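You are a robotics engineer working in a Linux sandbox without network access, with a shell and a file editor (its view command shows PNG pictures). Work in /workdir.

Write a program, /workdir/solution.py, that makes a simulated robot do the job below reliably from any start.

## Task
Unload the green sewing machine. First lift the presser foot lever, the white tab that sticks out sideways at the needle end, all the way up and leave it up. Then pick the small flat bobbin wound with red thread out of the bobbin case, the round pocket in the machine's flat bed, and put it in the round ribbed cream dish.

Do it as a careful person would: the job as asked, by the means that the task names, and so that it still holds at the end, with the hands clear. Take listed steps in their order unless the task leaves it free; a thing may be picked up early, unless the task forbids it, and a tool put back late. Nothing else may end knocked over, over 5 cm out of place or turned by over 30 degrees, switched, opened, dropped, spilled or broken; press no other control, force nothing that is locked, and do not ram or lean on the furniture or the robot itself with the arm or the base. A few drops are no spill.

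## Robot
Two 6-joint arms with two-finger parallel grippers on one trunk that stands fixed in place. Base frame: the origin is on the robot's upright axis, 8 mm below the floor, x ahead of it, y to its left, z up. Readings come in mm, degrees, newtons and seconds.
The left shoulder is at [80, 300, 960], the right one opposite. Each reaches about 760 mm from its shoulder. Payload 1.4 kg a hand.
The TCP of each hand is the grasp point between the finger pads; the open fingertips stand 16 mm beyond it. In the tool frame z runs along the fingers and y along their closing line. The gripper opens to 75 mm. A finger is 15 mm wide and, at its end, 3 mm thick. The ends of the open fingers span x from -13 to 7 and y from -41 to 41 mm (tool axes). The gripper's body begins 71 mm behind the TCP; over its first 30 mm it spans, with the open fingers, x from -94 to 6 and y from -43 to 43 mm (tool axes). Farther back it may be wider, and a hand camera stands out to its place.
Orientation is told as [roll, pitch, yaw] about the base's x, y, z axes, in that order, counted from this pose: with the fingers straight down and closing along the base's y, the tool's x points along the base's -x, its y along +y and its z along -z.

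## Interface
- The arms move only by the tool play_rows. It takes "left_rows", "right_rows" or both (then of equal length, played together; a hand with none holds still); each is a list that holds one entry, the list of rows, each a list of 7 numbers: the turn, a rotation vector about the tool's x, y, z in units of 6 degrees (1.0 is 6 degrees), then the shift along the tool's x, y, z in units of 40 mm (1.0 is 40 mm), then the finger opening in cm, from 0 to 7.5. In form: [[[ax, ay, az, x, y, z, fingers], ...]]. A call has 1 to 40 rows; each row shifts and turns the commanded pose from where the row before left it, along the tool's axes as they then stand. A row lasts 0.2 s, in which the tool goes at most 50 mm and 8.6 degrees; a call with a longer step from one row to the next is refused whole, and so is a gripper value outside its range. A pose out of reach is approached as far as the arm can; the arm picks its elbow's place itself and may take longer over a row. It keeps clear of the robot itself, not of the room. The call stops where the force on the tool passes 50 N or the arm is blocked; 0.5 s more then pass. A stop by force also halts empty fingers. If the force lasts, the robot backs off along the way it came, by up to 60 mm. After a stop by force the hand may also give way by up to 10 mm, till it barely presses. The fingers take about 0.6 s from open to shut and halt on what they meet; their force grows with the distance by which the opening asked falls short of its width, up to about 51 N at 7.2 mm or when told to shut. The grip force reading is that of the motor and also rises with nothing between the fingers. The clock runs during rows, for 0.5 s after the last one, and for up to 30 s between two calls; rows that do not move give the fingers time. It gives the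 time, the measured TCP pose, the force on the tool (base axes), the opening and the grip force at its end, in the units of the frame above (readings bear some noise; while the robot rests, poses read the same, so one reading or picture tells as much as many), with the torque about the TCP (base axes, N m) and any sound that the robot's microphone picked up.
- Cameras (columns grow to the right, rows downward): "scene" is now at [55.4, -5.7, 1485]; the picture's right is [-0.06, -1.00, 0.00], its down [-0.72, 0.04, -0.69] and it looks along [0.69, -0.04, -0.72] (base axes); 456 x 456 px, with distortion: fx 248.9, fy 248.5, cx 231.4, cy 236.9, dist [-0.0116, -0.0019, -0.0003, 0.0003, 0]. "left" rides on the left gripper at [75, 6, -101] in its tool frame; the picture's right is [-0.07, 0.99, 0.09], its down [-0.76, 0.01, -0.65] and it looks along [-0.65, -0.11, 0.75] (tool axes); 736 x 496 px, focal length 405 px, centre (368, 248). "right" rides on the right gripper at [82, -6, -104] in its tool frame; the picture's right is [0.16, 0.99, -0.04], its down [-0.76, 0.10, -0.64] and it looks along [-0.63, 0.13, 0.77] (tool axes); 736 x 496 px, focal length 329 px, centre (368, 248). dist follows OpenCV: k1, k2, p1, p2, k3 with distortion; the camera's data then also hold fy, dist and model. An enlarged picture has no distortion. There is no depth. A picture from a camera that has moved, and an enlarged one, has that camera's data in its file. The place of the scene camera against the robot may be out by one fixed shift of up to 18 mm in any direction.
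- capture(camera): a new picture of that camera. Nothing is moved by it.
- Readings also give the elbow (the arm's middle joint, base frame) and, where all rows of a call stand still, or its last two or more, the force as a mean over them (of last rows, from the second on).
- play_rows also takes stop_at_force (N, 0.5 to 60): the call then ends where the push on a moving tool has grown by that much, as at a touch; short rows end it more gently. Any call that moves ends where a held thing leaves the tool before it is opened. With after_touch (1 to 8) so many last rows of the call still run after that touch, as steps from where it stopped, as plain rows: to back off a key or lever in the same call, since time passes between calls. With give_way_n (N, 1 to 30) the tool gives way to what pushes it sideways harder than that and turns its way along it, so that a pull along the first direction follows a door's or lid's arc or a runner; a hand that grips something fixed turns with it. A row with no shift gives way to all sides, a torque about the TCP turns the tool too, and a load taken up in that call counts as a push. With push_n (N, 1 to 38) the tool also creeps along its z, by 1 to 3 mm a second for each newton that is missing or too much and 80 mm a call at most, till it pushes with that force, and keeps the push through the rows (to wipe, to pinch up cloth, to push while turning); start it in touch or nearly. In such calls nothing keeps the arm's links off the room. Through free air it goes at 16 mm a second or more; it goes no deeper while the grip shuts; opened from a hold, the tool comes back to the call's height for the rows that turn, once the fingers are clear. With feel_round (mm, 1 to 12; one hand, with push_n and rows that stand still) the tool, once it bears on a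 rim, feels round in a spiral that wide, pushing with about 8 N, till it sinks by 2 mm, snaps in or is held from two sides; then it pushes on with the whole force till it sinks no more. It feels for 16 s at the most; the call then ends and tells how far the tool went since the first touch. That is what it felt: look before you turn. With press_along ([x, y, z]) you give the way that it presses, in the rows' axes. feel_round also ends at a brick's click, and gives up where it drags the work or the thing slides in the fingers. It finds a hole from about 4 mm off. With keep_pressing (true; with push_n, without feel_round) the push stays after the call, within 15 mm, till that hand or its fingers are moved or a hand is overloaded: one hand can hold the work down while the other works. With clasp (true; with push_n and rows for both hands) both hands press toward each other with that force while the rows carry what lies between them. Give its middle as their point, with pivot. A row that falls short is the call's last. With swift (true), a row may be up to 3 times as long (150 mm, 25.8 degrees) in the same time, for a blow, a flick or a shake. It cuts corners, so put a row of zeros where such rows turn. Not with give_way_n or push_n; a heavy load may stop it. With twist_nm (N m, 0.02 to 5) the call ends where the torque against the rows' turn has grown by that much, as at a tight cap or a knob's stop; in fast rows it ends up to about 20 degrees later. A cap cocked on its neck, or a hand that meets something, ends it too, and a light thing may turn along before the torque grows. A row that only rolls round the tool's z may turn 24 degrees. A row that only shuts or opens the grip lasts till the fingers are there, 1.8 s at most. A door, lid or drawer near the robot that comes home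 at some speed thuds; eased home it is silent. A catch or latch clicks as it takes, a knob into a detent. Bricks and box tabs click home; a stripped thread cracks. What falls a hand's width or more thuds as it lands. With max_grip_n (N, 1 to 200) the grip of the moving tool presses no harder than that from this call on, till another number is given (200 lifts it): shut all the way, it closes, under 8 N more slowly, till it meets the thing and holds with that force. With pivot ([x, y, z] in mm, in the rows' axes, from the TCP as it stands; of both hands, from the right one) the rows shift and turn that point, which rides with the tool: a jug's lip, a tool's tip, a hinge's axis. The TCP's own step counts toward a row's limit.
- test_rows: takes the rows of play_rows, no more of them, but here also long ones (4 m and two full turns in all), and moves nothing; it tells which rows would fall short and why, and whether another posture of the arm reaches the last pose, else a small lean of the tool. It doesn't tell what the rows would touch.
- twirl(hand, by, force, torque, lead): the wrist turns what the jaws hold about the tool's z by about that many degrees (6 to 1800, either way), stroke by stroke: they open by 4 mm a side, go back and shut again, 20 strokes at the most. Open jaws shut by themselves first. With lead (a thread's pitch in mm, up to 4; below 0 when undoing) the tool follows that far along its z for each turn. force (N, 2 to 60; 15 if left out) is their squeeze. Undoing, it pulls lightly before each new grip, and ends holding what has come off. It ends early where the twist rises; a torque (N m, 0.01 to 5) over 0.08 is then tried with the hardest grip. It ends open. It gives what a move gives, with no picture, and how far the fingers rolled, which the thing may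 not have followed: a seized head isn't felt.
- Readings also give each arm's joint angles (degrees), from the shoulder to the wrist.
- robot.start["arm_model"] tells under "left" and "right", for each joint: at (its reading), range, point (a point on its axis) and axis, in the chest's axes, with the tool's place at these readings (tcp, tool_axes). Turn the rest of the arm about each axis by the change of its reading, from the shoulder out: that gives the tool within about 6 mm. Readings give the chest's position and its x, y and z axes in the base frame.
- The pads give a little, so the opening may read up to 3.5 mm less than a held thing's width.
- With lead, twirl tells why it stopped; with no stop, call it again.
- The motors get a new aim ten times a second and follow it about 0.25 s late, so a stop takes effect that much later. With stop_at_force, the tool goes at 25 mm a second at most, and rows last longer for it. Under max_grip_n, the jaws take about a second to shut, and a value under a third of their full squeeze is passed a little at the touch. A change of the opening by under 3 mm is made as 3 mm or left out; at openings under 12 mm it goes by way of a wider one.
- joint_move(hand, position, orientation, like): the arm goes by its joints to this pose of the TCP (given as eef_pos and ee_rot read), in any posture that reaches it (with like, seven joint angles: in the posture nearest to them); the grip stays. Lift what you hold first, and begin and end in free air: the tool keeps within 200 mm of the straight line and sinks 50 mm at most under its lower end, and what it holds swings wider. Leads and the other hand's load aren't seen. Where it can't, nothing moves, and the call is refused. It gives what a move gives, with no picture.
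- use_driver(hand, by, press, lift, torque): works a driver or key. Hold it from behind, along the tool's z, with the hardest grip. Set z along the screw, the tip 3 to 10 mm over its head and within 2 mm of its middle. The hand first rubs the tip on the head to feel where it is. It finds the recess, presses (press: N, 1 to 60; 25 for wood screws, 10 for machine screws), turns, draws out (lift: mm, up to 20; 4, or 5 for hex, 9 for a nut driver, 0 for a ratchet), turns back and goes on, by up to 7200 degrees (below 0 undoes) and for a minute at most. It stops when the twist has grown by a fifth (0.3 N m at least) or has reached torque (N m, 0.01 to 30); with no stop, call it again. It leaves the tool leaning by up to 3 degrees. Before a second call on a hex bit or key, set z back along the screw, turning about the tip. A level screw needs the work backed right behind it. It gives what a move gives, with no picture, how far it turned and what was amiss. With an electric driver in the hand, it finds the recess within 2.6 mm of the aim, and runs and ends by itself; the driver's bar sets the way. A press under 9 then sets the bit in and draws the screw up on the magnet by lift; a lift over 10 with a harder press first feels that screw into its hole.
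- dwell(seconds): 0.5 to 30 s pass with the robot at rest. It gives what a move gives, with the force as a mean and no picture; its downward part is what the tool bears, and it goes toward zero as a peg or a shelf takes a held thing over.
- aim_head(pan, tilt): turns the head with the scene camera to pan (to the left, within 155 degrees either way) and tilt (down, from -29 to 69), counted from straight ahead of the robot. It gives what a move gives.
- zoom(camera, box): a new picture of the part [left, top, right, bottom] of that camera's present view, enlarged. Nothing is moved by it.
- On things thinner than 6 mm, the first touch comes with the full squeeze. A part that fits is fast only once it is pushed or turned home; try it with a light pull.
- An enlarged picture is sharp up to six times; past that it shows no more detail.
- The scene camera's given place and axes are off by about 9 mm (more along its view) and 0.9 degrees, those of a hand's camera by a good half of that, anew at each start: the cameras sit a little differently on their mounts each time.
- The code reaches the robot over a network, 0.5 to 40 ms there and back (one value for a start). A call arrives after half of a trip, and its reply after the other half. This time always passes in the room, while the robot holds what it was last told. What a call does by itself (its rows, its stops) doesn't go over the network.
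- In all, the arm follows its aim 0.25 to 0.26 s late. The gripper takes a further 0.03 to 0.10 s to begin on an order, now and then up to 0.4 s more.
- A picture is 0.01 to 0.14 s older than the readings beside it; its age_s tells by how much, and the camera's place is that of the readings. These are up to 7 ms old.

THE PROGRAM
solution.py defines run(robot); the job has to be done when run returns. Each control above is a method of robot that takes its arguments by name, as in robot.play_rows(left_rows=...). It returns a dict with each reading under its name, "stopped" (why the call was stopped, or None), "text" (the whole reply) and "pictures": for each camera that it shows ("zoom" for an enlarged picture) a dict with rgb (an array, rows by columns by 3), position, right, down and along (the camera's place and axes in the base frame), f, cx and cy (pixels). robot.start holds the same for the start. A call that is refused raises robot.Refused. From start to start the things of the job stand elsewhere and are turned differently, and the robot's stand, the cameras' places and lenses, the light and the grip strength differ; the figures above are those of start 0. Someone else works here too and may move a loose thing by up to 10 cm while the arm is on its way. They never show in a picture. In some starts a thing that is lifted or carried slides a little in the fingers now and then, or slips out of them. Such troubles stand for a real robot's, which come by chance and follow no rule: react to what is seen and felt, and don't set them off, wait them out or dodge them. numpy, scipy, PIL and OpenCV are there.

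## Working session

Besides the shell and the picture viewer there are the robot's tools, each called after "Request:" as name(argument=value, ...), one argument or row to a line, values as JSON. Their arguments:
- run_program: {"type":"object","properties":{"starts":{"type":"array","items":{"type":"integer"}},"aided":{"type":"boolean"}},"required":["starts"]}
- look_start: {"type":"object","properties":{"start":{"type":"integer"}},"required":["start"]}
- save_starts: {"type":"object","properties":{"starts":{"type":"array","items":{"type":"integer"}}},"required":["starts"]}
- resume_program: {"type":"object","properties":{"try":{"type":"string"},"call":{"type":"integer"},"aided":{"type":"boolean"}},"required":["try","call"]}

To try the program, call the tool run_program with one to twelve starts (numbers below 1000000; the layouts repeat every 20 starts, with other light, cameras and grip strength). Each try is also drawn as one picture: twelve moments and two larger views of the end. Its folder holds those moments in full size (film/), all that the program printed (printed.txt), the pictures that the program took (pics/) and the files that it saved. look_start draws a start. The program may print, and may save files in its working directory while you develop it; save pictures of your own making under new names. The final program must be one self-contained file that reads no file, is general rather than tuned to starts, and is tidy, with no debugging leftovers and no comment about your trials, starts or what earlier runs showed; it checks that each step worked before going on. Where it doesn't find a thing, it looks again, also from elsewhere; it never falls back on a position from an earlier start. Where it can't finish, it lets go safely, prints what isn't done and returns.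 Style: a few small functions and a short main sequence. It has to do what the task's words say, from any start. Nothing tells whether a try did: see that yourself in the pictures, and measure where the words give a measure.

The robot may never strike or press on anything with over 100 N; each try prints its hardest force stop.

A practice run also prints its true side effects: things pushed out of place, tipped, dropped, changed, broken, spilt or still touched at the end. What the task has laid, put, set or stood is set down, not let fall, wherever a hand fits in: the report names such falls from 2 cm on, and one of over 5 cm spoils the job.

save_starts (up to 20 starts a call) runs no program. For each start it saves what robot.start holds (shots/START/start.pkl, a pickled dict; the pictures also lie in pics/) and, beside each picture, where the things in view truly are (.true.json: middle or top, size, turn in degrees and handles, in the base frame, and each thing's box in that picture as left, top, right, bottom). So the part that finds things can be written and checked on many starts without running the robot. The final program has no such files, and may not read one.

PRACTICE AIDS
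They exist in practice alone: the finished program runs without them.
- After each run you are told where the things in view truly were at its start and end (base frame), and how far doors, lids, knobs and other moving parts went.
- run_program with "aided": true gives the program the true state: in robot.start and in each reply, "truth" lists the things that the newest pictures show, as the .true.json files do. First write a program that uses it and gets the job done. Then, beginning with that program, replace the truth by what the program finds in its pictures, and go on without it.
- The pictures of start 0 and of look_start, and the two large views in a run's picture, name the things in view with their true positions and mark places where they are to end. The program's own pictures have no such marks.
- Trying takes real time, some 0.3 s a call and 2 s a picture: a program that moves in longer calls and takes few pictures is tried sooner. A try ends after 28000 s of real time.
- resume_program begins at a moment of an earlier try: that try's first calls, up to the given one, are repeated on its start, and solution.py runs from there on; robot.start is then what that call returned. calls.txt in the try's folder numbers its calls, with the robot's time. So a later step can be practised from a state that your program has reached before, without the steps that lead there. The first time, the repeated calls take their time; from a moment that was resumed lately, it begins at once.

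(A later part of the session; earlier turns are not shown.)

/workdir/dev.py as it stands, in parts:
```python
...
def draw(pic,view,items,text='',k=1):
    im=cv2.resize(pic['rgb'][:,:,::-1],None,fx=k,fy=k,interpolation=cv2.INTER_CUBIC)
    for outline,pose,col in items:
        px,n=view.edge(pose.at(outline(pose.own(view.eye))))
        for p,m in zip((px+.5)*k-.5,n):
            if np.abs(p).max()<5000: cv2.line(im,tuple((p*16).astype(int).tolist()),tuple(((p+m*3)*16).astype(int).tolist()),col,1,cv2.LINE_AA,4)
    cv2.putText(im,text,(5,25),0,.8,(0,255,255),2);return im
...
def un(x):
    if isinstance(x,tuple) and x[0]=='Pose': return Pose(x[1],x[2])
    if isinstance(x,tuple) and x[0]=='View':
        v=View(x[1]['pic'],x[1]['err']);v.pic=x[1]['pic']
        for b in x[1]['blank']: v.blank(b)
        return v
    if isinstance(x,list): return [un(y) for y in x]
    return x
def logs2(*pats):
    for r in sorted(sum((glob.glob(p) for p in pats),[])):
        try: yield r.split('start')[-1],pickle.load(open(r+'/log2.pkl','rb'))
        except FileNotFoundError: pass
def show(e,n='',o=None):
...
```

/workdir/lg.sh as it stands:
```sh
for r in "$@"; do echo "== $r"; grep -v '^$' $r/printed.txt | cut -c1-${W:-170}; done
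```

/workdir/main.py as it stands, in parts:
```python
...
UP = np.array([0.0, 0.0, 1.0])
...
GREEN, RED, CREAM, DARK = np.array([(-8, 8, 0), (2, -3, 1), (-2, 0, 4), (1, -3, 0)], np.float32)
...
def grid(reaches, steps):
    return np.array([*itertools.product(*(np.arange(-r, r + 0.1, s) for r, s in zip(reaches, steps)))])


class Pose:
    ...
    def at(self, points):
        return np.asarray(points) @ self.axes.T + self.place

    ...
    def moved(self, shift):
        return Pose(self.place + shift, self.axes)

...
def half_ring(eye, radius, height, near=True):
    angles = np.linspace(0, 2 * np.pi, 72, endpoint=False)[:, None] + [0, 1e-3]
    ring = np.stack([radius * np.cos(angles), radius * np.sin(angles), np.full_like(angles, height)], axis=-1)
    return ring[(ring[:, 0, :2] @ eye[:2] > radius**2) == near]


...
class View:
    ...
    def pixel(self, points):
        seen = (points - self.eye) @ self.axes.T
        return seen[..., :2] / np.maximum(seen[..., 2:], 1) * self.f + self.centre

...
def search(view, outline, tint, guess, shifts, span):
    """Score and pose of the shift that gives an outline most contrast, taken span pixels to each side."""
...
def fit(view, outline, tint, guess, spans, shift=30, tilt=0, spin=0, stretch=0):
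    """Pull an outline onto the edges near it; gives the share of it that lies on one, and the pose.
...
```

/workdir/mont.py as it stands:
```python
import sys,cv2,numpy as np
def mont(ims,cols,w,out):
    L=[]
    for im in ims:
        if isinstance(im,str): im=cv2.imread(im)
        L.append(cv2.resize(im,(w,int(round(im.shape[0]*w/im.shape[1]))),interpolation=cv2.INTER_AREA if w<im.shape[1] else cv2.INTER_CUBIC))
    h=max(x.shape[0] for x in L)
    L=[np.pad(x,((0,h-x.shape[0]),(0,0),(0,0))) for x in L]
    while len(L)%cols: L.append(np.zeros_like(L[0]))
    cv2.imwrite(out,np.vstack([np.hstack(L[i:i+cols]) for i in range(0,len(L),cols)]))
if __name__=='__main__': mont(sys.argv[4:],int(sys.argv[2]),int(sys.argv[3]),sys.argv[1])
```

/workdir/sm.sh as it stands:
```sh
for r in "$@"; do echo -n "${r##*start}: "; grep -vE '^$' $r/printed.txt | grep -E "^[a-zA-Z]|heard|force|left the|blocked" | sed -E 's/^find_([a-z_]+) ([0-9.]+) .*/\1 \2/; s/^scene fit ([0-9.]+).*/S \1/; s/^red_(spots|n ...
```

Request:
run_program(
  starts=[52,56,57,60,67,53,46,44],
)

```text
start 52: the program ran to its end; ended at 263 s after 180 calls; force stops 0; side effects: none; picture: runs/013_start52/film.png
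truly, at the start (base frame, mm): presser foot lever middle [762.0, 432.0, 882.0], slid to 13.2 (shut 0.0, open 13.0); ramekin middle [628.0, 227.0, 806.0], turned 113.0 degrees; stiff leather strap middle [599.0, 456.0, 783.0], turned -57.0 degrees
truly, at the end (base frame, mm): presser foot lever middle [765.0, 434.0, 895.0], slid to 0.0 (shut 0.0, open 13.0); wound bobbin middle [616.0, 225.0, 796.0], turned 108.0 degrees; ramekin middle [628.0, 227.0, 806.0], turned 113.0 degrees; stiff leather strap middle [599.0, 456.0, 783.0], turned -57.0 degrees
truly, parts that move: presser foot lever slides from 0 (shut) to 13 (open) mm: 13.2 at the start, -0 to 13.2 on the way, 0 at the end; sewing run key slides from 0 (shut) to 3 (open) mm: -0 at the start, -0 to -0 on the way, -0 at the end; stitch length dial turns from 0 (shut) to 120 (open) degrees: 0 at the start, 0 to 0 on the way, 0 at the end; sewing machine switch slides from 0 (shut) to 22 (open) mm: -0 at the start, -0 to -0 on the way, -0 at the end; hand wheel turns from 0 (shut) to 360 (open) degrees: -0 at the start, -0 to -0 on the way, -0 at the end; needle bar slides from 0 (shut) to 19 (open) mm: -0 at the start, -0 to -0 on the way, -0 at the end; bobbin winder switch slides from 0 (shut) to 22 (open) mm: 0 at the start, 0 to 0 on the way, 0 at the end; left craft sideboard door turns from 0 (shut) to 100 (open) degrees: 0 at the start, 0 to 0 on the way, 0 at the end

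start 56: the program ran to its end; ended at 191 s after 121 calls; force stops 0; side effects: none; picture: runs/013_start56/film.png
truly, at the start (base frame, mm): presser foot lever middle [418.0, 462.0, 870.0], slid to 13.2 (shut 0.0, open 13.0); wound bobbin middle [548.0, 347.0, 830.0], turned 180.0 degrees; ramekin middle [407.0, 197.0, 795.0], turned 105.0 degrees; needle bar middle [455.0, 443.0, 884.0], slid to -0.0 (shut 0.0, open 19.0); stiff leather strap middle [271.0, 359.0, 771.0], turned -10.0 degrees; sewing machine middle [559.0, 447.0, 906.0], turned 0.0 degrees; potted money plant middle [264.0, 603.0, 895.0], turned 39.0 degrees; sewing machine switch middle [703.0, 306.0, 788.0], slid to -0.0 (shut 0.0, open 22.0); hand wheel middle [761.0, 467.0, 975.0], turned to -0.0 degrees (shut 0.0, open 360.0)
truly, at the end (base frame, mm): presser foot lever middle [418.0, 462.0, 883.0], slid to 0.0 (shut 0.0, open 13.0); wound bobbin middle [570.0, 343.0, 836.0], turned -176.0 degrees; ramekin middle [407.0, 197.0, 795.0], turned 105.0 degrees; stiff leather strap middle [271.0, 359.0, 771.0], turned -10.0 degrees; potted money plant middle [264.0, 603.0, 895.0], turned 39.0 degrees; sewing run key middle [529.0, 414.0, 990.0], slid to -0.0 (shut 0.0, open 3.0); sewing machine middle [559.0, 447.0, 906.0], turned 0.0 degrees; book middle [-102.0, 612.0, 756.0], turned -1.0 degrees
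truly, parts that move: presser foot lever slides from 0 (shut) to 13 (open) mm: 13.2 at the start, -0 to 13.2 on the way, 0 at the end; needle bar slides from 0 (shut) to 19 (open) mm: -0 at the start, -0 to -0 on the way, -0 at the end; sewing machine switch slides from 0 (shut) to 22 (open) mm: -0 at the start, -0 to -0 on the way, -0 at the end; hand wheel turns from 0 (shut) to 360 (open) degrees: -0 at the start, -0 to -0 on the way, -0 at the end; bobbin winder switch slides from 0 (shut) to 22 (open) mm: 0 at the start, 0 to 0 on the way, 0 at the end; sewing run key slides from 0 (shut) to 3 (open) mm: -0 at the start, -0 to -0 on the way, -0 at the end; stitch length dial turns from 0 (shut) to 120 (open) degrees: 0 at the start, 0 to 0 on the way, 0 at the end

start 57: the program ran to its end; ended at 78 s after 53 calls; force stops 0; side effects: none; picture: runs/013_start57/film.png
truly, at the start (base frame, mm): presser foot lever middle [714.0, 59.0, 882.0], slid to 13.2 (shut 0.0, open 13.0); ramekin middle [502.0, -87.0, 806.0], turned -99.0 degrees; stiff leather strap middle [494.0, 103.0, 783.0], turned -28.0 degrees; potted money plant middle [672.0, 291.0, 907.0], turned -8.0 degrees; book middle [398.0, 498.0, 765.0], turned -39.0 degrees; book middle [397.0, 499.0, 729.0], turned -38.0 degrees; book middle [398.0, 498.0, 701.0], turned -40.0 degrees; book middle [396.0, 499.0, 675.0], turned -38.0 degrees; needle bar middle [731.0, 21.0, 895.0], slid to -0.0 (shut 0.0, open 19.0)
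truly, at the end (base frame, mm): presser foot lever middle [718.0, 62.0, 895.0], slid to 0.0 (shut 0.0, open 13.0); wound bobbin middle [500.0, -90.0, 796.0], turned 145.0 degrees; ramekin middle [503.0, -87.0, 806.0], turned -99.0 degrees; stiff leather strap middle [494.0, 103.0, 783.0], turned -28.0 degrees; potted money plant middle [672.0, 291.0, 907.0], turned -8.0 degrees; book middle [398.0, 498.0, 765.0], turned -39.0 degrees; book middle [397.0, 499.0, 729.0], turned -38.0 degrees; book middle [398.0, 498.0, 701.0], turned -40.0 degrees; book middle [396.0, 499.0, 675.0], turned -38.0 degrees; needle bar middle [734.0, 23.0, 895.0], slid to -0.0 (shut 0.0, open 19.0)
truly, parts that move: presser foot lever slides from 0 (shut) to 13 (open) mm: 13.2 at the start, -0 to 13.2 on the way, 0 at the end; needle bar slides from 0 (shut) to 19 (open) mm: -0 at the start, -0 to -0 on the way, -0 at the end; sewing run key slides from 0 (shut) to 3 (open) mm: -0 at the start, -0 to -0 on the way, -0 at the end; stitch length dial turns from 0 (shut) to 120 (open) degrees: 0 at the start, 0 to 0 on the way, 0 at the end; sewing machine switch slides from 0 (shut) to 22 (open) mm: -0 at the start, -0 to -0 on the way, -0 at the end; bobbin winder switch slides from 0 (shut) to 22 (open) mm: 0 at the start, 0 to 0 on the way, 0 at the end; hand wheel turns from 0 (shut) to 360 (open) degrees: -0 at the start, -0 to -0 on the way, -0 at the end; left craft sideboard door turns from 0 (shut) to 100 (open) degrees: 0 at the start, 0 to 0 on the way, 0 at the end

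start 60: the program ran to its end; ended at 98 s after 75 calls; force stops 0; side effects: none; picture: runs/013_start60/film.png
truly, at the start (base frame, mm): presser foot lever middle [781.0, -22.0, 888.0], slid to 13.2 (shut 0.0, open 13.0); wound bobbin middle [671.0, -158.0, 848.0], turned 92.0 degrees; ramekin middle [530.0, -101.0, 811.0], turned 142.0 degrees; empty bobbin middle [549.0, -473.0, 794.0], turned -88.0 degrees; sewing machine switch middle [636.0, -314.0, 806.0], slid to -0.0 (shut 0.0, open 22.0); full bobbin middle [551.0, -523.0, 794.0], turned -88.0 degrees; thread spool middle [630.0, -504.0, 810.0], turned -88.0 degrees; stiff leather strap middle [660.0, 144.0, 789.0], turned -63.0 degrees; stitch length dial middle [733.0, -305.0, 913.0], turned to 0.0 degrees (shut 0.0, open 120.0); thread spool middle [632.0, -549.0, 810.0], turned -88.0 degrees; sewing run key middle [737.0, -135.0, 1008.0], slid to -0.0 (shut 0.0, open 3.0); sewing machine middle [772.0, -164.0, 924.0], turned -88.0 degrees; hand wheel middle [800.0, -365.0, 993.0], turned to -0.0 degrees (shut 0.0, open 360.0)
truly, at the end (base frame, mm): presser foot lever middle [782.0, -22.0, 901.0], slid to 0.0 (shut 0.0, open 13.0); wound bobbin middle [526.0, -100.0, 806.0], turned -104.0 degrees; ramekin middle [530.0, -101.0, 811.0], turned 142.0 degrees; empty bobbin middle [549.0, -473.0, 794.0], turned -88.0 degrees; sewing machine switch middle [636.0, -314.0, 806.0], slid to -0.0 (shut 0.0, open 22.0); full bobbin middle [551.0, -523.0, 794.0], turned -88.0 degrees; thread spool middle [628.0, -459.0, 810.0], turned -88.0 degrees; thread spool middle [630.0, -504.0, 810.0], turned -88.0 degrees; stiff leather strap middle [660.0, 144.0, 789.0], turned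 -63.0 degrees; stitch length dial middle [733.0, -305.0, 913.0], turned to 0.0 degrees (shut 0.0, open 120.0); thread spool middle [632.0, -549.0, 810.0], turned -88.0 degrees; sewing run key middle [738.0, -135.0, 1008.0], slid to -0.0 (shut 0.0, open 3.0); sewing machine middle [772.0, -164.0, 924.0], turned -88.0 degrees; hand wheel middle [800.0, -365.0, 993.0], turned to -0.0 degrees (shut 0.0, open 360.0); needle bar middle [763.0, -60.0, 902.0], slid to -0.0 (shut 0.0, open 19.0)
truly, parts that move: presser foot lever slides from 0 (shut) to 13 (open) mm: 13.2 at the start, 0 to 13.2 on the way, 0 at the end; sewing machine switch slides from 0 (shut) to 22 (open) mm: -0 at the start, -0 to -0 on the way, -0 at the end; stitch length dial turns from 0 (shut) to 120 (open) degrees: 0 at the start, 0 to 0 on the way, 0 at the end; sewing run key slides from 0 (shut) to 3 (open) mm: -0 at the start, -0 to -0 on the way, -0 at the end; hand wheel turns from 0 (shut) to 360 (open) degrees: -0 at the start, -0 to -0 on the way, -0 at the end; bobbin winder switch slides from 0 (shut) to 22 (open) mm: 0 at the start, 0 to 0 on the way, 0 at the end; needle bar slides from 0 (shut) to 19 (open) mm: -0 at the start, -0 to -0 on the way, -0 at the end; left craft sideboard door turns from 0 (shut) to 100 (open) degrees: 0 at the start, 0 to 0 on the way, 0 at the end

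start 67: the program ran to its end; ended at 71 s after 53 calls; force stops 0; side effects: none; picture: runs/013_start67/film.png
truly, at the start (base frame, mm): presser foot lever middle [729.0, 25.0, 884.0], slid to 13.2 (shut 0.0, open 13.0); wound bobbin middle [744.0, -148.0, 844.0], turned 136.0 degrees; ramekin middle [558.0, -185.0, 805.0], turned 160.0 degrees; book middle [455.0, 492.0, 772.0], turned -45.0 degrees; book middle [454.0, 492.0, 735.0], turned -43.0 degrees; stiff leather strap middle [486.0, 97.0, 785.0], turned -38.0 degrees; book middle [455.0, 492.0, 708.0], turned -45.0 degrees; book middle [333.0, 567.0, 1051.0], turned -44.0 degrees; book middle [453.0, 493.0, 679.0], turned -43.0 degrees; potted money plant middle [648.0, 224.0, 909.0], turned -55.0 degrees; book middle [458.0, 489.0, 1258.0], turned -43.0 degrees
truly, at the end (base frame, mm): presser foot lever middle [733.0, 28.0, 897.0], slid to 0.0 (shut 0.0, open 13.0); wound bobbin middle [545.0, -92.0, 797.0], turned 142.0 degrees; ramekin middle [551.0, -87.0, 805.0], turned 160.0 degrees; book middle [455.0, 492.0, 772.0], turned -45.0 degrees; book middle [454.0, 492.0, 735.0], turned -43.0 degrees; stiff leather strap middle [486.0, 97.0, 785.0], turned -38.0 degrees; book middle [455.0, 492.0, 708.0], turned -45.0 degrees; book middle [333.0, 567.0, 1051.0], turned -44.0 degrees; book middle [453.0, 493.0, 679.0], turned -43.0 degrees; potted money plant middle [648.0, 224.0, 909.0], turned -55.0 degrees; book middle [458.0, 489.0, 1258.0], turned -43.0 degrees
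truly, parts that move: presser foot lever slides from 0 (shut) to 13 (open) mm: 13.2 at the start, -0 to 13.2 on the way, 0 at the end; sewing machine switch slides from 0 (shut) to 22 (open) mm: -0 at the start, -0 to -0 on the way, -0 at the end; needle bar slides from 0 (shut) to 19 (open) mm: -0 at the start, -0 to -0 on the way, -0 at the end; sewing run key slides from 0 (shut) to 3 (open) mm: -0 at the start, -0 to -0 on the way, -0 at the end; stitch length dial turns from 0 (shut) to 120 (open) degrees: 0 at the start, 0 to 0 on the way, 0 at the end; hand wheel turns from 0 (shut) to 360 (open) degrees: -0 at the start, -0 to -0 on the way, 0 at the end; bobbin winder switch slides from 0 (shut) to 22 (open) mm: 0 at the start, 0 to 0 on the way, 0 at the end; left craft sideboard door turns from 0 (shut) to 100 (open) degrees: 0 at the start, 0 to 0 on the way, 0 at the end

start 53: the program ran to its end; ended at 3 s after 8 calls; force stops 0; side effects: none; picture: runs/013_start53/film.png
truly, at the start (base frame, mm): presser foot lever middle [444.0, 479.0, 876.0], slid to 13.2 (shut 0.0, open 13.0); wound bobbin middle [574.0, 363.0, 836.0], turned 179.0 degrees; ramekin middle [351.0, 208.0, 799.0], turned 116.0 degrees; needle bar middle [481.0, 459.0, 890.0], slid to -0.0 (shut 0.0, open 19.0); stiff leather strap middle [244.0, 346.0, 778.0], turned -50.0 degrees; sewing machine middle [585.0, 463.0, 912.0], turned -1.0 degrees; sewing machine switch middle [728.0, 320.0, 794.0], slid to -0.0 (shut 0.0, open 22.0); potted money plant middle [196.0, 646.0, 902.0], turned 56.0 degrees; hand wheel middle [787.0, 480.0, 981.0], turned to -0.0 degrees (shut 0.0, open 360.0)
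truly, at the end (base frame, mm): presser foot lever middle [444.0, 479.0, 876.0], slid to 13.2 (shut 0.0, open 13.0); wound bobbin middle [574.0, 363.0, 836.0], turned 179.0 degrees; ramekin middle [351.0, 208.0, 799.0], turned 116.0 degrees; needle bar middle [481.0, 459.0, 890.0], slid to -0.0 (shut 0.0, open 19.0); stiff leather strap middle [244.0, 346.0, 778.0], turned -50.0 degrees; sewing machine middle [585.0, 463.0, 912.0], turned -1.0 degrees; sewing machine switch middle [728.0, 320.0, 794.0], slid to -0.0 (shut 0.0, open 22.0); bobbin winder switch middle [693.0, 456.0, 1037.0], slid to 0.0 (shut 0.0, open 22.0); potted money plant middle [196.0, 646.0, 902.0], turned 56.0 degrees; hand wheel middle [787.0, 480.0, 981.0], turned to -0.0 degrees (shut 0.0, open 360.0)
truly, parts that move: presser foot lever slides from 0 (shut) to 13 (open) mm: 13.2 at the start, 13.2 to 13.2 on the way, 13.2 at the end; needle bar slides from 0 (shut) to 19 (open) mm: -0 at the start, -0 to -0 on the way, -0 at the end; sewing machine switch slides from 0 (shut) to 22 (open) mm: -0 at the start, -0 to -0 on the way, -0 at the end; hand wheel turns from 0 (shut) to 360 (open) degrees: -0 at the start, -0 to -0 on the way, -0 at the end; bobbin winder switch slides from 0 (shut) to 22 (open) mm: 0 at the start, 0 to 0 on the way, 0 at the end

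start 46: the program ran to its end; ended at 86 s after 61 calls; force stops 0; side effects: none; picture: runs/013_start46/film.png
truly, at the start (base frame, mm): presser foot lever middle [561.0, 475.0, 889.0], slid to 13.2 (shut 0.0, open 13.0); ramekin middle [464.0, 224.0, 812.0], turned -153.0 degrees; stiff leather strap middle [391.0, 370.0, 791.0], turned 2.0 degrees; needle bar middle [596.0, 452.0, 903.0], slid to -0.0 (shut 0.0, open 19.0); potted money plant middle [413.0, 629.0, 914.0], turned 10.0 degrees; sewing run key middle [667.0, 416.0, 1009.0], slid to -0.0 (shut 0.0, open 3.0); sewing machine middle [700.0, 447.0, 925.0], turned -5.0 degrees; sewing machine switch middle [831.0, 293.0, 807.0], slid to -0.0 (shut 0.0, open 22.0); stitch length dial middle [835.0, 390.0, 914.0], turned to 0.0 degrees (shut 0.0, open 120.0)
truly, at the end (base frame, mm): presser foot lever middle [563.0, 476.0, 902.0], slid to 0.0 (shut 0.0, open 13.0); wound bobbin middle [459.0, 222.0, 803.0], turned 146.0 degrees; ramekin middle [464.0, 223.0, 812.0], turned -153.0 degrees; stiff leather strap middle [391.0, 370.0, 791.0], turned 2.0 degrees; potted money plant middle [413.0, 629.0, 914.0], turned 10.0 degrees; needle bar middle [597.0, 453.0, 903.0], slid to -0.0 (shut 0.0, open 19.0); book middle [58.0, 673.0, 777.0], turned -7.0 degrees; book middle [57.0, 673.0, 740.0], turned -5.0 degrees; book middle [58.0, 673.0, 712.0], turned -7.0 degrees; book middle [56.0, 673.0, 684.0], turned -5.0 degrees; sewing run key middle [668.0, 417.0, 1009.0], slid to -0.0 (shut 0.0, open 3.0)
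truly, parts that move: presser foot lever slides from 0 (shut) to 13 (open) mm: 13.2 at the start, 0 to 13.2 on the way, 0 at the end; needle bar slides from 0 (shut) to 19 (open) mm: -0 at the start, -0 to -0 on the way, -0 at the end; sewing run key slides from 0 (shut) to 3 (open) mm: -0 at the start, -0 to -0 on the way, -0 at the end; sewing machine switch slides from 0 (shut) to 22 (open) mm: -0 at the start, -0 to -0 on the way, -0 at the end; stitch length dial turns from 0 (shut) to 120 (open) degrees: 0 at the start, 0 to 0 on the way, 0 at the end; hand wheel turns from 0 (shut) to 360 (open) degrees: -0 at the start, -0 to -0 on the way, -0 at the end; left craft sideboard door turns from 0 (shut) to 100 (open) degrees: 15.3 at the start, 15.3 to 15.3 on the way, 15.3 at the end

start 44: the program ran to its end; ended at 71 s after 50 calls; force stops 0; side effects: none; picture: runs/013_start44/film.png
truly, at the start (base frame, mm): presser foot lever middle [656.0, -58.0, 888.0], slid to 13.2 (shut 0.0, open 13.0); wound bobbin middle [655.0, -232.0, 848.0], turned 131.0 degrees; ramekin middle [470.0, -205.0, 811.0], turned -180.0 degrees; stiff leather strap middle [457.0, -59.0, 789.0], turned -54.0 degrees; book middle [428.0, 433.0, 770.0], turned -50.0 degrees; needle bar middle [665.0, -99.0, 901.0], slid to -0.0 (shut 0.0, open 19.0); sewing run key middle [692.0, -173.0, 1008.0], slid to -0.0 (shut 0.0, open 3.0); book middle [427.0, 434.0, 736.0], turned -49.0 degrees; book middle [428.0, 433.0, 709.0], turned -50.0 degrees; sewing machine middle [737.0, -174.0, 924.0], turned -49.0 degrees; potted money plant middle [616.0, 210.0, 913.0], turned 8.0 degrees; book middle [426.0, 434.0, 682.0], turned -49.0 degrees; stitch length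 dial middle [796.0, -308.0, 913.0], turned to 0.0 degrees (shut 0.0, open 120.0); bobbin winder switch middle [804.0, -258.0, 1049.0], slid to 0.0 (shut 0.0, open 22.0); empty bobbin middle [757.0, -554.0, 794.0], turned -49.0 degrees
truly, at the end (base frame, mm): presser foot lever middle [656.0, -58.0, 901.0], slid to 0.0 (shut 0.0, open 13.0); wound bobbin middle [547.0, -259.0, 802.0], turned 124.0 degrees; ramekin middle [550.0, -258.0, 811.0], turned 180.0 degrees; stiff leather strap middle [457.0, -59.0, 789.0], turned -54.0 degrees; book middle [428.0, 433.0, 770.0], turned -50.0 degrees; needle bar middle [666.0, -98.0, 901.0], slid to -0.0 (shut 0.0, open 19.0); sewing run key middle [692.0, -173.0, 1008.0], slid to -0.0 (shut 0.0, open 3.0); book middle [427.0, 434.0, 736.0], turned -49.0 degrees; book middle [428.0, 433.0, 709.0], turned -50.0 degrees; sewing machine middle [737.0, -174.0, 924.0], turned -49.0 degrees; potted money plant middle [616.0, 210.0, 913.0], turned 8.0 degrees; book middle [426.0, 434.0, 682.0], turned -49.0 degrees; stitch length dial middle [796.0, -308.0, 913.0], turned to 0.0 degrees (shut 0.0, open 120.0); bobbin winder switch middle [804.0, -258.0, 1049.0], slid to 0.0 (shut 0.0, open 22.0); empty bobbin middle [757.0, -554.0, 794.0], turned -49.0 degrees
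truly, parts that move: presser foot lever slides from 0 (shut) to 13 (open) mm: 13.2 at the start, -0 to 13.2 on the way, 0 at the end; needle bar slides from 0 (shut) to 19 (open) mm: -0 at the start, -0 to -0 on the way, -0 at the end; sewing run key slides from 0 (shut) to 3 (open) mm: -0 at the start, -0 to -0 on the way, -0 at the end; stitch length dial turns from 0 (shut) to 120 (open) degrees: 0 at the start, 0 to 0 on the way, 0 at the end; bobbin winder switch slides from 0 (shut) to 22 (open) mm: 0 at the start, 0 to 0 on the way, 0 at the end; sewing machine switch slides from 0 (shut) to 22 (open) mm: -0 at the start, -0 to -0 on the way, -0 at the end; hand wheel turns from 0 (shut) to 360 (open) degrees: -0 at the start, -0 to -0 on the way, -0 at the end
```

```bash
cd /workdir && sh sm.sh runs/013*; sh lg.sh runs/013_start53; cat runs/013_start53/calls.txt | cut -c1-200
```

```text
44: S.9 d.92 f.97 m.8 m.81 #16 w37.1  heard:click m.87 lever_rise 12.0 S.86 d.87 m.87 b.82 b.85 d.8 d.78 d.79 red_in_dish 1.0 
46: S.6 S.83 d.92 f.67 m.86 m.86 #22 w34.2  heard:click m.86 lever_rise 12.0 S.83 d.92 f.82 m.74 b.82 b.86 d.82 d.88 d.79 red_in_dish 1.0 
52: S.89 d.98 f.78 m.95 m.85 #17 w37.0  heard:click m.93 lever_rise 11.0 S.89 d.97 f.86 m.77 b.85 b.77 d.81 d.81 d.87 red_in_dish.0 Trouble: the bobbin is not seen in the dish S.87 d.97 red_in_dish.0 red_in_dish.0 red_in_dish.0 m.88 d.95 red_in_dish.0 m.87 d.95 red_in_dish.0 m.82 d 1.0 red_in_dish.0 Trouble: the bobbin was not found S.89 d.97 red_in_dish.0 red_in_dish.0 red_in_dish.0 m.86 d.98 red_in_dish.0 m.86 d.94 red_in_dish.0 m.84 d 1.0 red_in_dish.0 Trouble: the bobbin was not found S.89 d.98 red_in_dish.0 red_in_dish.0 red_in_dish.0 m.87 d.95 red_in_dish.0 m.88 d.95 red_in_dish.0 m.83 d 1.0 red_in_dish.0 Trouble: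 the bobbin was not found S.88 d.98 red_in_dish.0 red_in_dish.0 red_in_dish.0 m.86 d 1.0 red_in_dish.0 m.87 d.95 red_in_dish.0 m.83 d 1.0 red_in_dish.0 Trouble: the bobbin was not found S.89 d.98 red_in_dish.0 red_in_dish.0 red_in_dish.0 m.88 d.97 red_in_dish.0 m.9 d.94 red_in_dish.0 m.84 d 1.0 red_in_dish.0 Trouble: the bobbin was not found S.89 d.98 red_in_dish.0 red_in_dish.0 red_in_dish.0 m.87 d.97 red_in_dish.0 m.87 d.97 red_in_dish.0 m.82 d 1.0 red_in_dish.0 Trouble: the bobbin was not found S.88 d.95 red_in_dish.0 red_in_dish.0 red_in_dish.0 m.86 d.98 red_in_dish.0 m.87 d.99 red_in_dish.0 m.84 d 1.0 red_in_dish.0 Trouble: the bobbin was not found Not done: the lever is up, but the bobbin is not in the dish. 
53: S.55 Trouble: 7.51 is not a number from 0 to 7.5 Trouble: 7.51 is not a number from 0 to 7.5 S.56 Trouble: 7.51 is not a number from 0 to 7.5 Trouble: 7.51 is not a number from 0 to 7.5 Not done: the lever is not up, and the bobbin is still in the machine. 
56: S.44 S.64 d.93 f.62 m.87 m.88 #24 w38.0  heard:click m.87 lever_rise 12.0 S.68 d.94 f.98 m.81 b.64 b.69 d.73 d.29 Trouble: the dish was not found S.66 d.91 d.21 Trouble: the dish was not found S.67 d.91 d.37 Trouble: the dish was not found S.67 d.92 d.67 d.37 Trouble: the dish was not found S.68 d.91 d.23 Trouble: the dish was not found S.64 d.92 d.67 d.39 Trouble: the dish was not found S.68 d.94 d.16 Trouble: the dish was not found S.66 d.92 d.35 Trouble: the dish was not found Not done: the lever is up, but the bobbin is not in the dish. 
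57: S.91 d.92 f.94 m.76 m.82 #17 w33.0  heard:click m.85 lever_rise 12.0 S.88 d.9 m.73 b.85 b.76 d.6 d.65 d.69 red_in_dish 1.0 
60: S.92 d.97 f.5 m.84 m.85 #18 w37.7  heard:click m.84 lever_rise 12.5 S.93 d.91 f.98 m.87 b.81 b.86 #44 w0.0 stopped in row 8 (right hand): the held thing left the tool; the commanded pose is now the measured o Trouble: stopped in row 8 (right hand): the held thing left the tool; the commanded pose is now the measured o S.89 d.91 red_in_dish.0 m.86 b.9 b.88 d.85 d.86 d.97 red_in_dish 1.0 
67: S.88 d.91 f.7 m.82 m.73 #16 w21.6  heard:click m.8 lever_rise 11.0 S.89 d.94 f.87 m.75 b.81 b.77 d.86 d.85 d.86 red_in_dish 1.0 
== runs/013_start53
find_machine 0.62 [574.0,454.1,768.7] up [0.0,-0.0] yaw 89.8 
scene fit 0.55 [573.3,454.3,768.6]
Trouble: 7.51 is not a number from 0 to 7.5
Trouble: 7.51 is not a number from 0 to 7.5
find_machine 0.63 [571.3,449.7,772.8] up [0.0,-0.0] yaw 90.4 
scene fit 0.56 [573.1,454.2,768.9]
Trouble: 7.51 is not a number from 0 to 7.5
Trouble: 7.51 is not a number from 0 to 7.5
Not done: the lever is not up, and the bobbin is still in the machine.
1 0.1 s zoom
2 1.3 s zoom
3 1.4 s zoom
4 2.6 s zoom
```

```bash
cd /workdir && cat > t12.py <<'E'
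exec(open('dev.py').read())
ims=[]
L=dict(logs2('runs/013*'))
ims+=[show(e,'56') for e in L['56'] if e['name']=='find_dish' and 'tilt' in e['k']][:3]
ims+=[show(e,'57') for e in L['57'] if e['name']=='find_dish' and 'tilt' in e['k']][:1]
E=[e for e in L['52'] if e['name']=='red_in_dish']
for e in (E[0],E[1],E[3]):
    ims+=[show(e,'52')];v,d=un(e['a']);R=v.colours@RED
    p=v.pixel(d.at(45*UP));k=v.f/np.linalg.norm(d.at(45*UP)-v.eye)*40;x0,y0,x1,y1=np.clip(np.r_[p-k,p+k],0,None).astype(int)
    c=R[y0:y1,x0:x1];i=np.unravel_index(np.nanargmax(c),c.shape);print(np.nanmax(c),np.nanmedian(c),np.nanpercentile(R,80),v.pic['rgb'][y0+i[0],x0+i[1]])
ims+=[show(e,'56') for e in L['56'] if e['name']=='find_machine_zoom'][1:2]
ims+=[show(e,'60') for e in L['60'] if e['name'] in('red_spots','find_bobbin','red_in_dish')][-4:]
mont(ims,4,480,'v/a.png')
E
python t12.py; W=230 sh lg.sh runs/013_start60 | grep -A3 -B8 "#44"
```

```text
0.030323505 -0.074240685 -0.024124816 [116  97  71]
0.16953897 0.04620695 0.09553623 [107  78  53]
0.14891768 0.044359207 0.106306076 [154 120  89]
find_bobbin 0.81 [670.1,-154.6,849.3] up [-0.0,-2.6] yaw 0.8 
  #36 45.0 r line/reach [665.1,-156.9,884.0] e [1.2,-0.3,1.3] w 40.0 
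find_bobbin 0.86 [671.0,-157.9,848.4] up [-0.0,-2.8] yaw 0.8 
  #39 46.4 r line/reach [663.8,-158.8,869.7] e [-1.0,1.1,-2.1] w 40.0 
  #40 47.3 r reach/pick_bobbin [664.4,-159.6,871.1] e [-0.4,0.3,-0.7] w 40.0 
  #41 49.0 r line/pick_bobbin [664.3,-159.4,865.6] e [-0.5,0.5,5.8] w 40.0 
  #42 50.1 r fingers/pick_bobbin [665.6,-158.9,866.7] e [0.8,1.0,6.9] w 19.4 
  #43 52.0 r line/pick_bobbin [663.7,-160.1,894.6] e [-1.1,-0.2,-0.2] w 19.4 
  #44 55.2 r travel/carry_to_dish [553.7,-111.7,898.1] e [37.9,-9.0,-3.0] w 0.0 stopped in row 8 (right hand): the held thing left the tool; the commanded pose is now the measured one
Trouble: stopped in row 8 (right hand): the held thing left the tool; the commanded pose is now the measured one
  #45 58.6 r send_home/survey [397.5,-299.5,883.9] e [0.2,-0.6,-0.8] w 0.0 
find_machine 0.92 [757.0,-177.1,774.8] up [0.0,-0.0] yaw 1.0 
```

View /workdir/v/a.png

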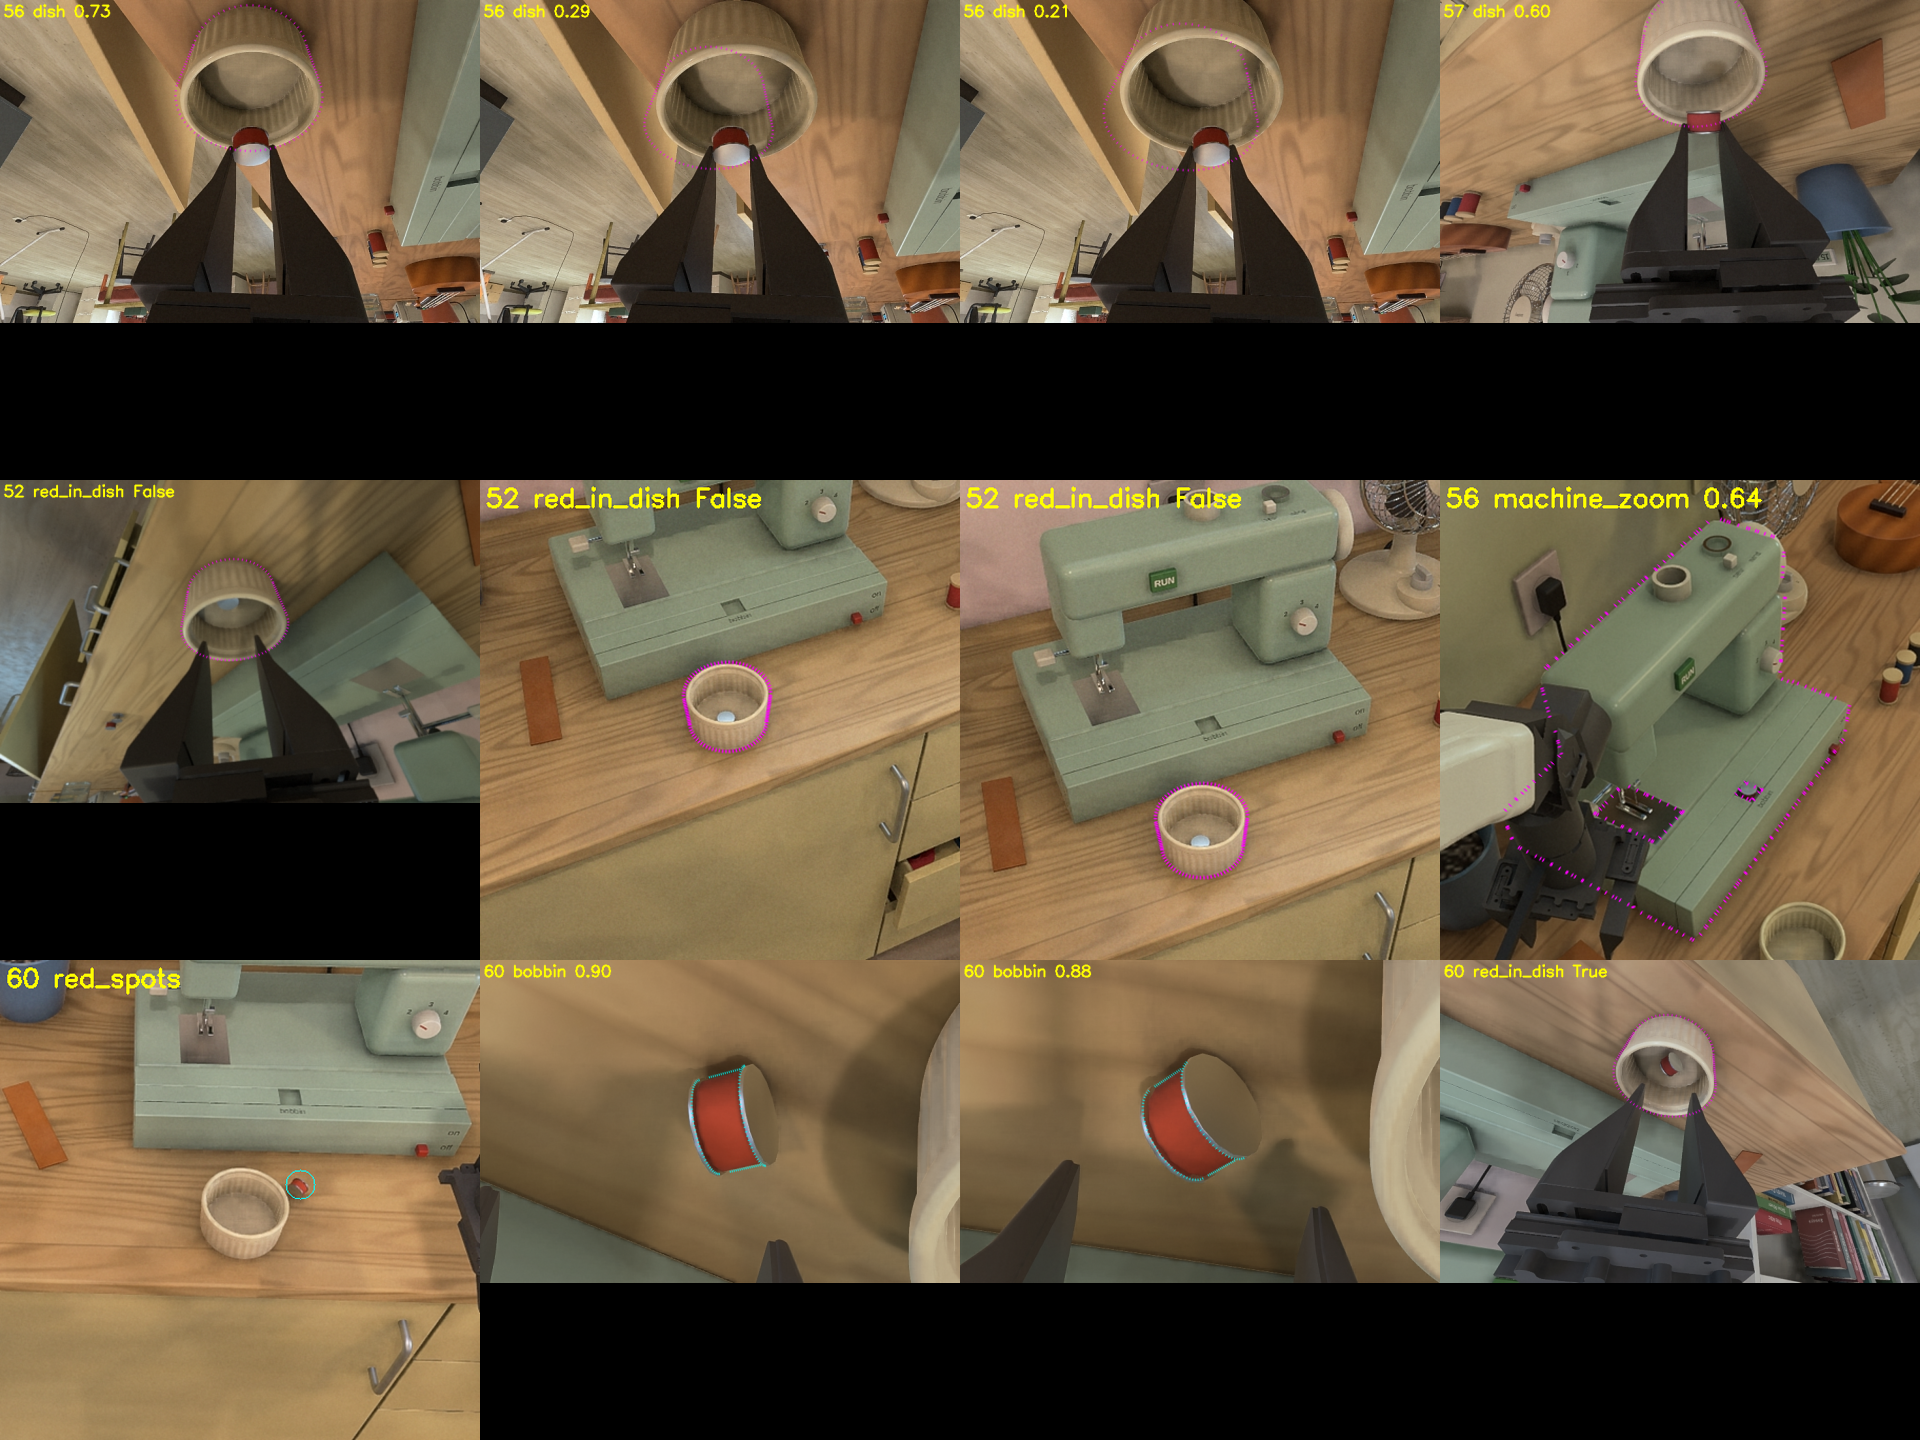

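```bash
cd /workdir && cat > t13.py <<'E'
exec(open('dev.py').read())
old=dish_outline
def mk(ri,near):
    def o(eye):
        p=[old(eye)]
        if near: p+=[half_ring(eye,45,near)[:,::-1]]
        if ri: p+=[half_ring(eye,ri,45,near=n) for n in (True,False)]
        return np.concatenate(p)
    return o
def fd(view,guess,reaches,ol,**slack):
    k=view.f/np.linalg.norm(guess.place-view.eye)
    tiles=grid(np.r_[np.round(np.array(reaches[:2])/80-.01)*80,0],(80,80,1))
    starts=[search(view,ol,CREAM,guess.moved(t),grid((40,40,reaches[2]),(4,4,10)),3*k) for t in tiles]
    starts.sort(key=lambda s:-s[0])
    return [(s,*fit(view,ol,CREAM,st,np.maximum(2,k*np.array([5,3.5,2.5,2])),**slack)) for s,st in starts[:4]]
data=[]
for n,L in logs2('runs/011*','runs/012*','runs/013*'):
    E=[e for e in L if e['name']=='find_dish' and 'tilt' in e['k']]
    for e in (E[:6] if n=='56' else E[:3:2]): data.append((n,un(e['a']),un(e['o']),e))
rng=np.random.default_rng(0)
for name,ol in(('old',old),('inner',mk(38.5,0)),('both',mk(38.5,42))):
    out=[];ims=[];t=time.time()
    for n,a,o,e in data:
        ref=o[1] if o[0]>.55 else a[1]
        r=fd(a[0],a[1].moved(np.r_[rng.uniform(-70,70,2),0]),(120,120,30),ol,tilt=3,stretch=1)
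        ok=[x for x in r if np.linalg.norm(x[2].place-ref.place)<(8 if o[0]>.55 else 22)];bad=[x for x in r if not any(x is y for y in ok)]
        f=lambda X,i:int(100*max([x[i] for x in X],default=0))
        out.append(f'{n}:{f(ok,1)}/{f(bad,1)}')
        ims.append(draw(a[0].pic,a[0],[(ol,max(r,key=lambda x:x[1])[2],(255,0,255))],n)[:300,180:560])
    print(name,(time.time()-t)/len(data),*out)
mont(ims[::3],4,480,'v/a.png')
E
python t13.py
```

```text
old 0.5166146825341618 30:66/30 30:84/24 31:83/45 31:80/42 35:75/36 35:83/35 33:56/23 33:67/35 34:83/35 34:78/31 41:81/32 41:79/35 43:93/32 43:81/32 49:68/31 49:80/34 44:78/38 44:78/41 46:85/33 46:76/37 52:81/35 52:86/25 56:0/36 56:77/31 56:0/58 56:0/50 56:0/39 56:38/33 57:61/28 57:80/18 60:83/43 60:94/41 67:86/40 67:84/42
inner 0.5096894152024213 30:53/29 30:47/19 31:68/25 31:66/27 35:55/47 35:67/36 33:54/16 33:58/20 34:61/27 34:48/23 41:66/39 41:52/32 43:48/22 43:55/25 49:51/29 49:57/39 44:61/31 44:67/16 46:58/21 46:64/33 52:80/37 52:76/15 56:56/31 56:58/21 56:0/44 56:27/32 56:0/35 56:49/29 57:50/31 57:66/41 60:61/23 60:85/34 67:45/30 67:80/44
both 0.551836560754215 30:0/35 30:59/34 31:59/16 31:48/47 35:61/32 35:67/31 33:48/27 33:67/14 34:58/26 34:0/56 41:53/36 41:56/30 43:62/28 43:66/27 49:47/27 49:56/43 44:52/34 44:62/36 46:55/41 46:66/44 52:65/27 52:69/45 56:51/33 56:57/33 56:29/31 56:0/48 56:46/33 56:60/24 57:53/17 57:50/24 60:53/11 60:70/34 67:60/37 67:69/22
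```

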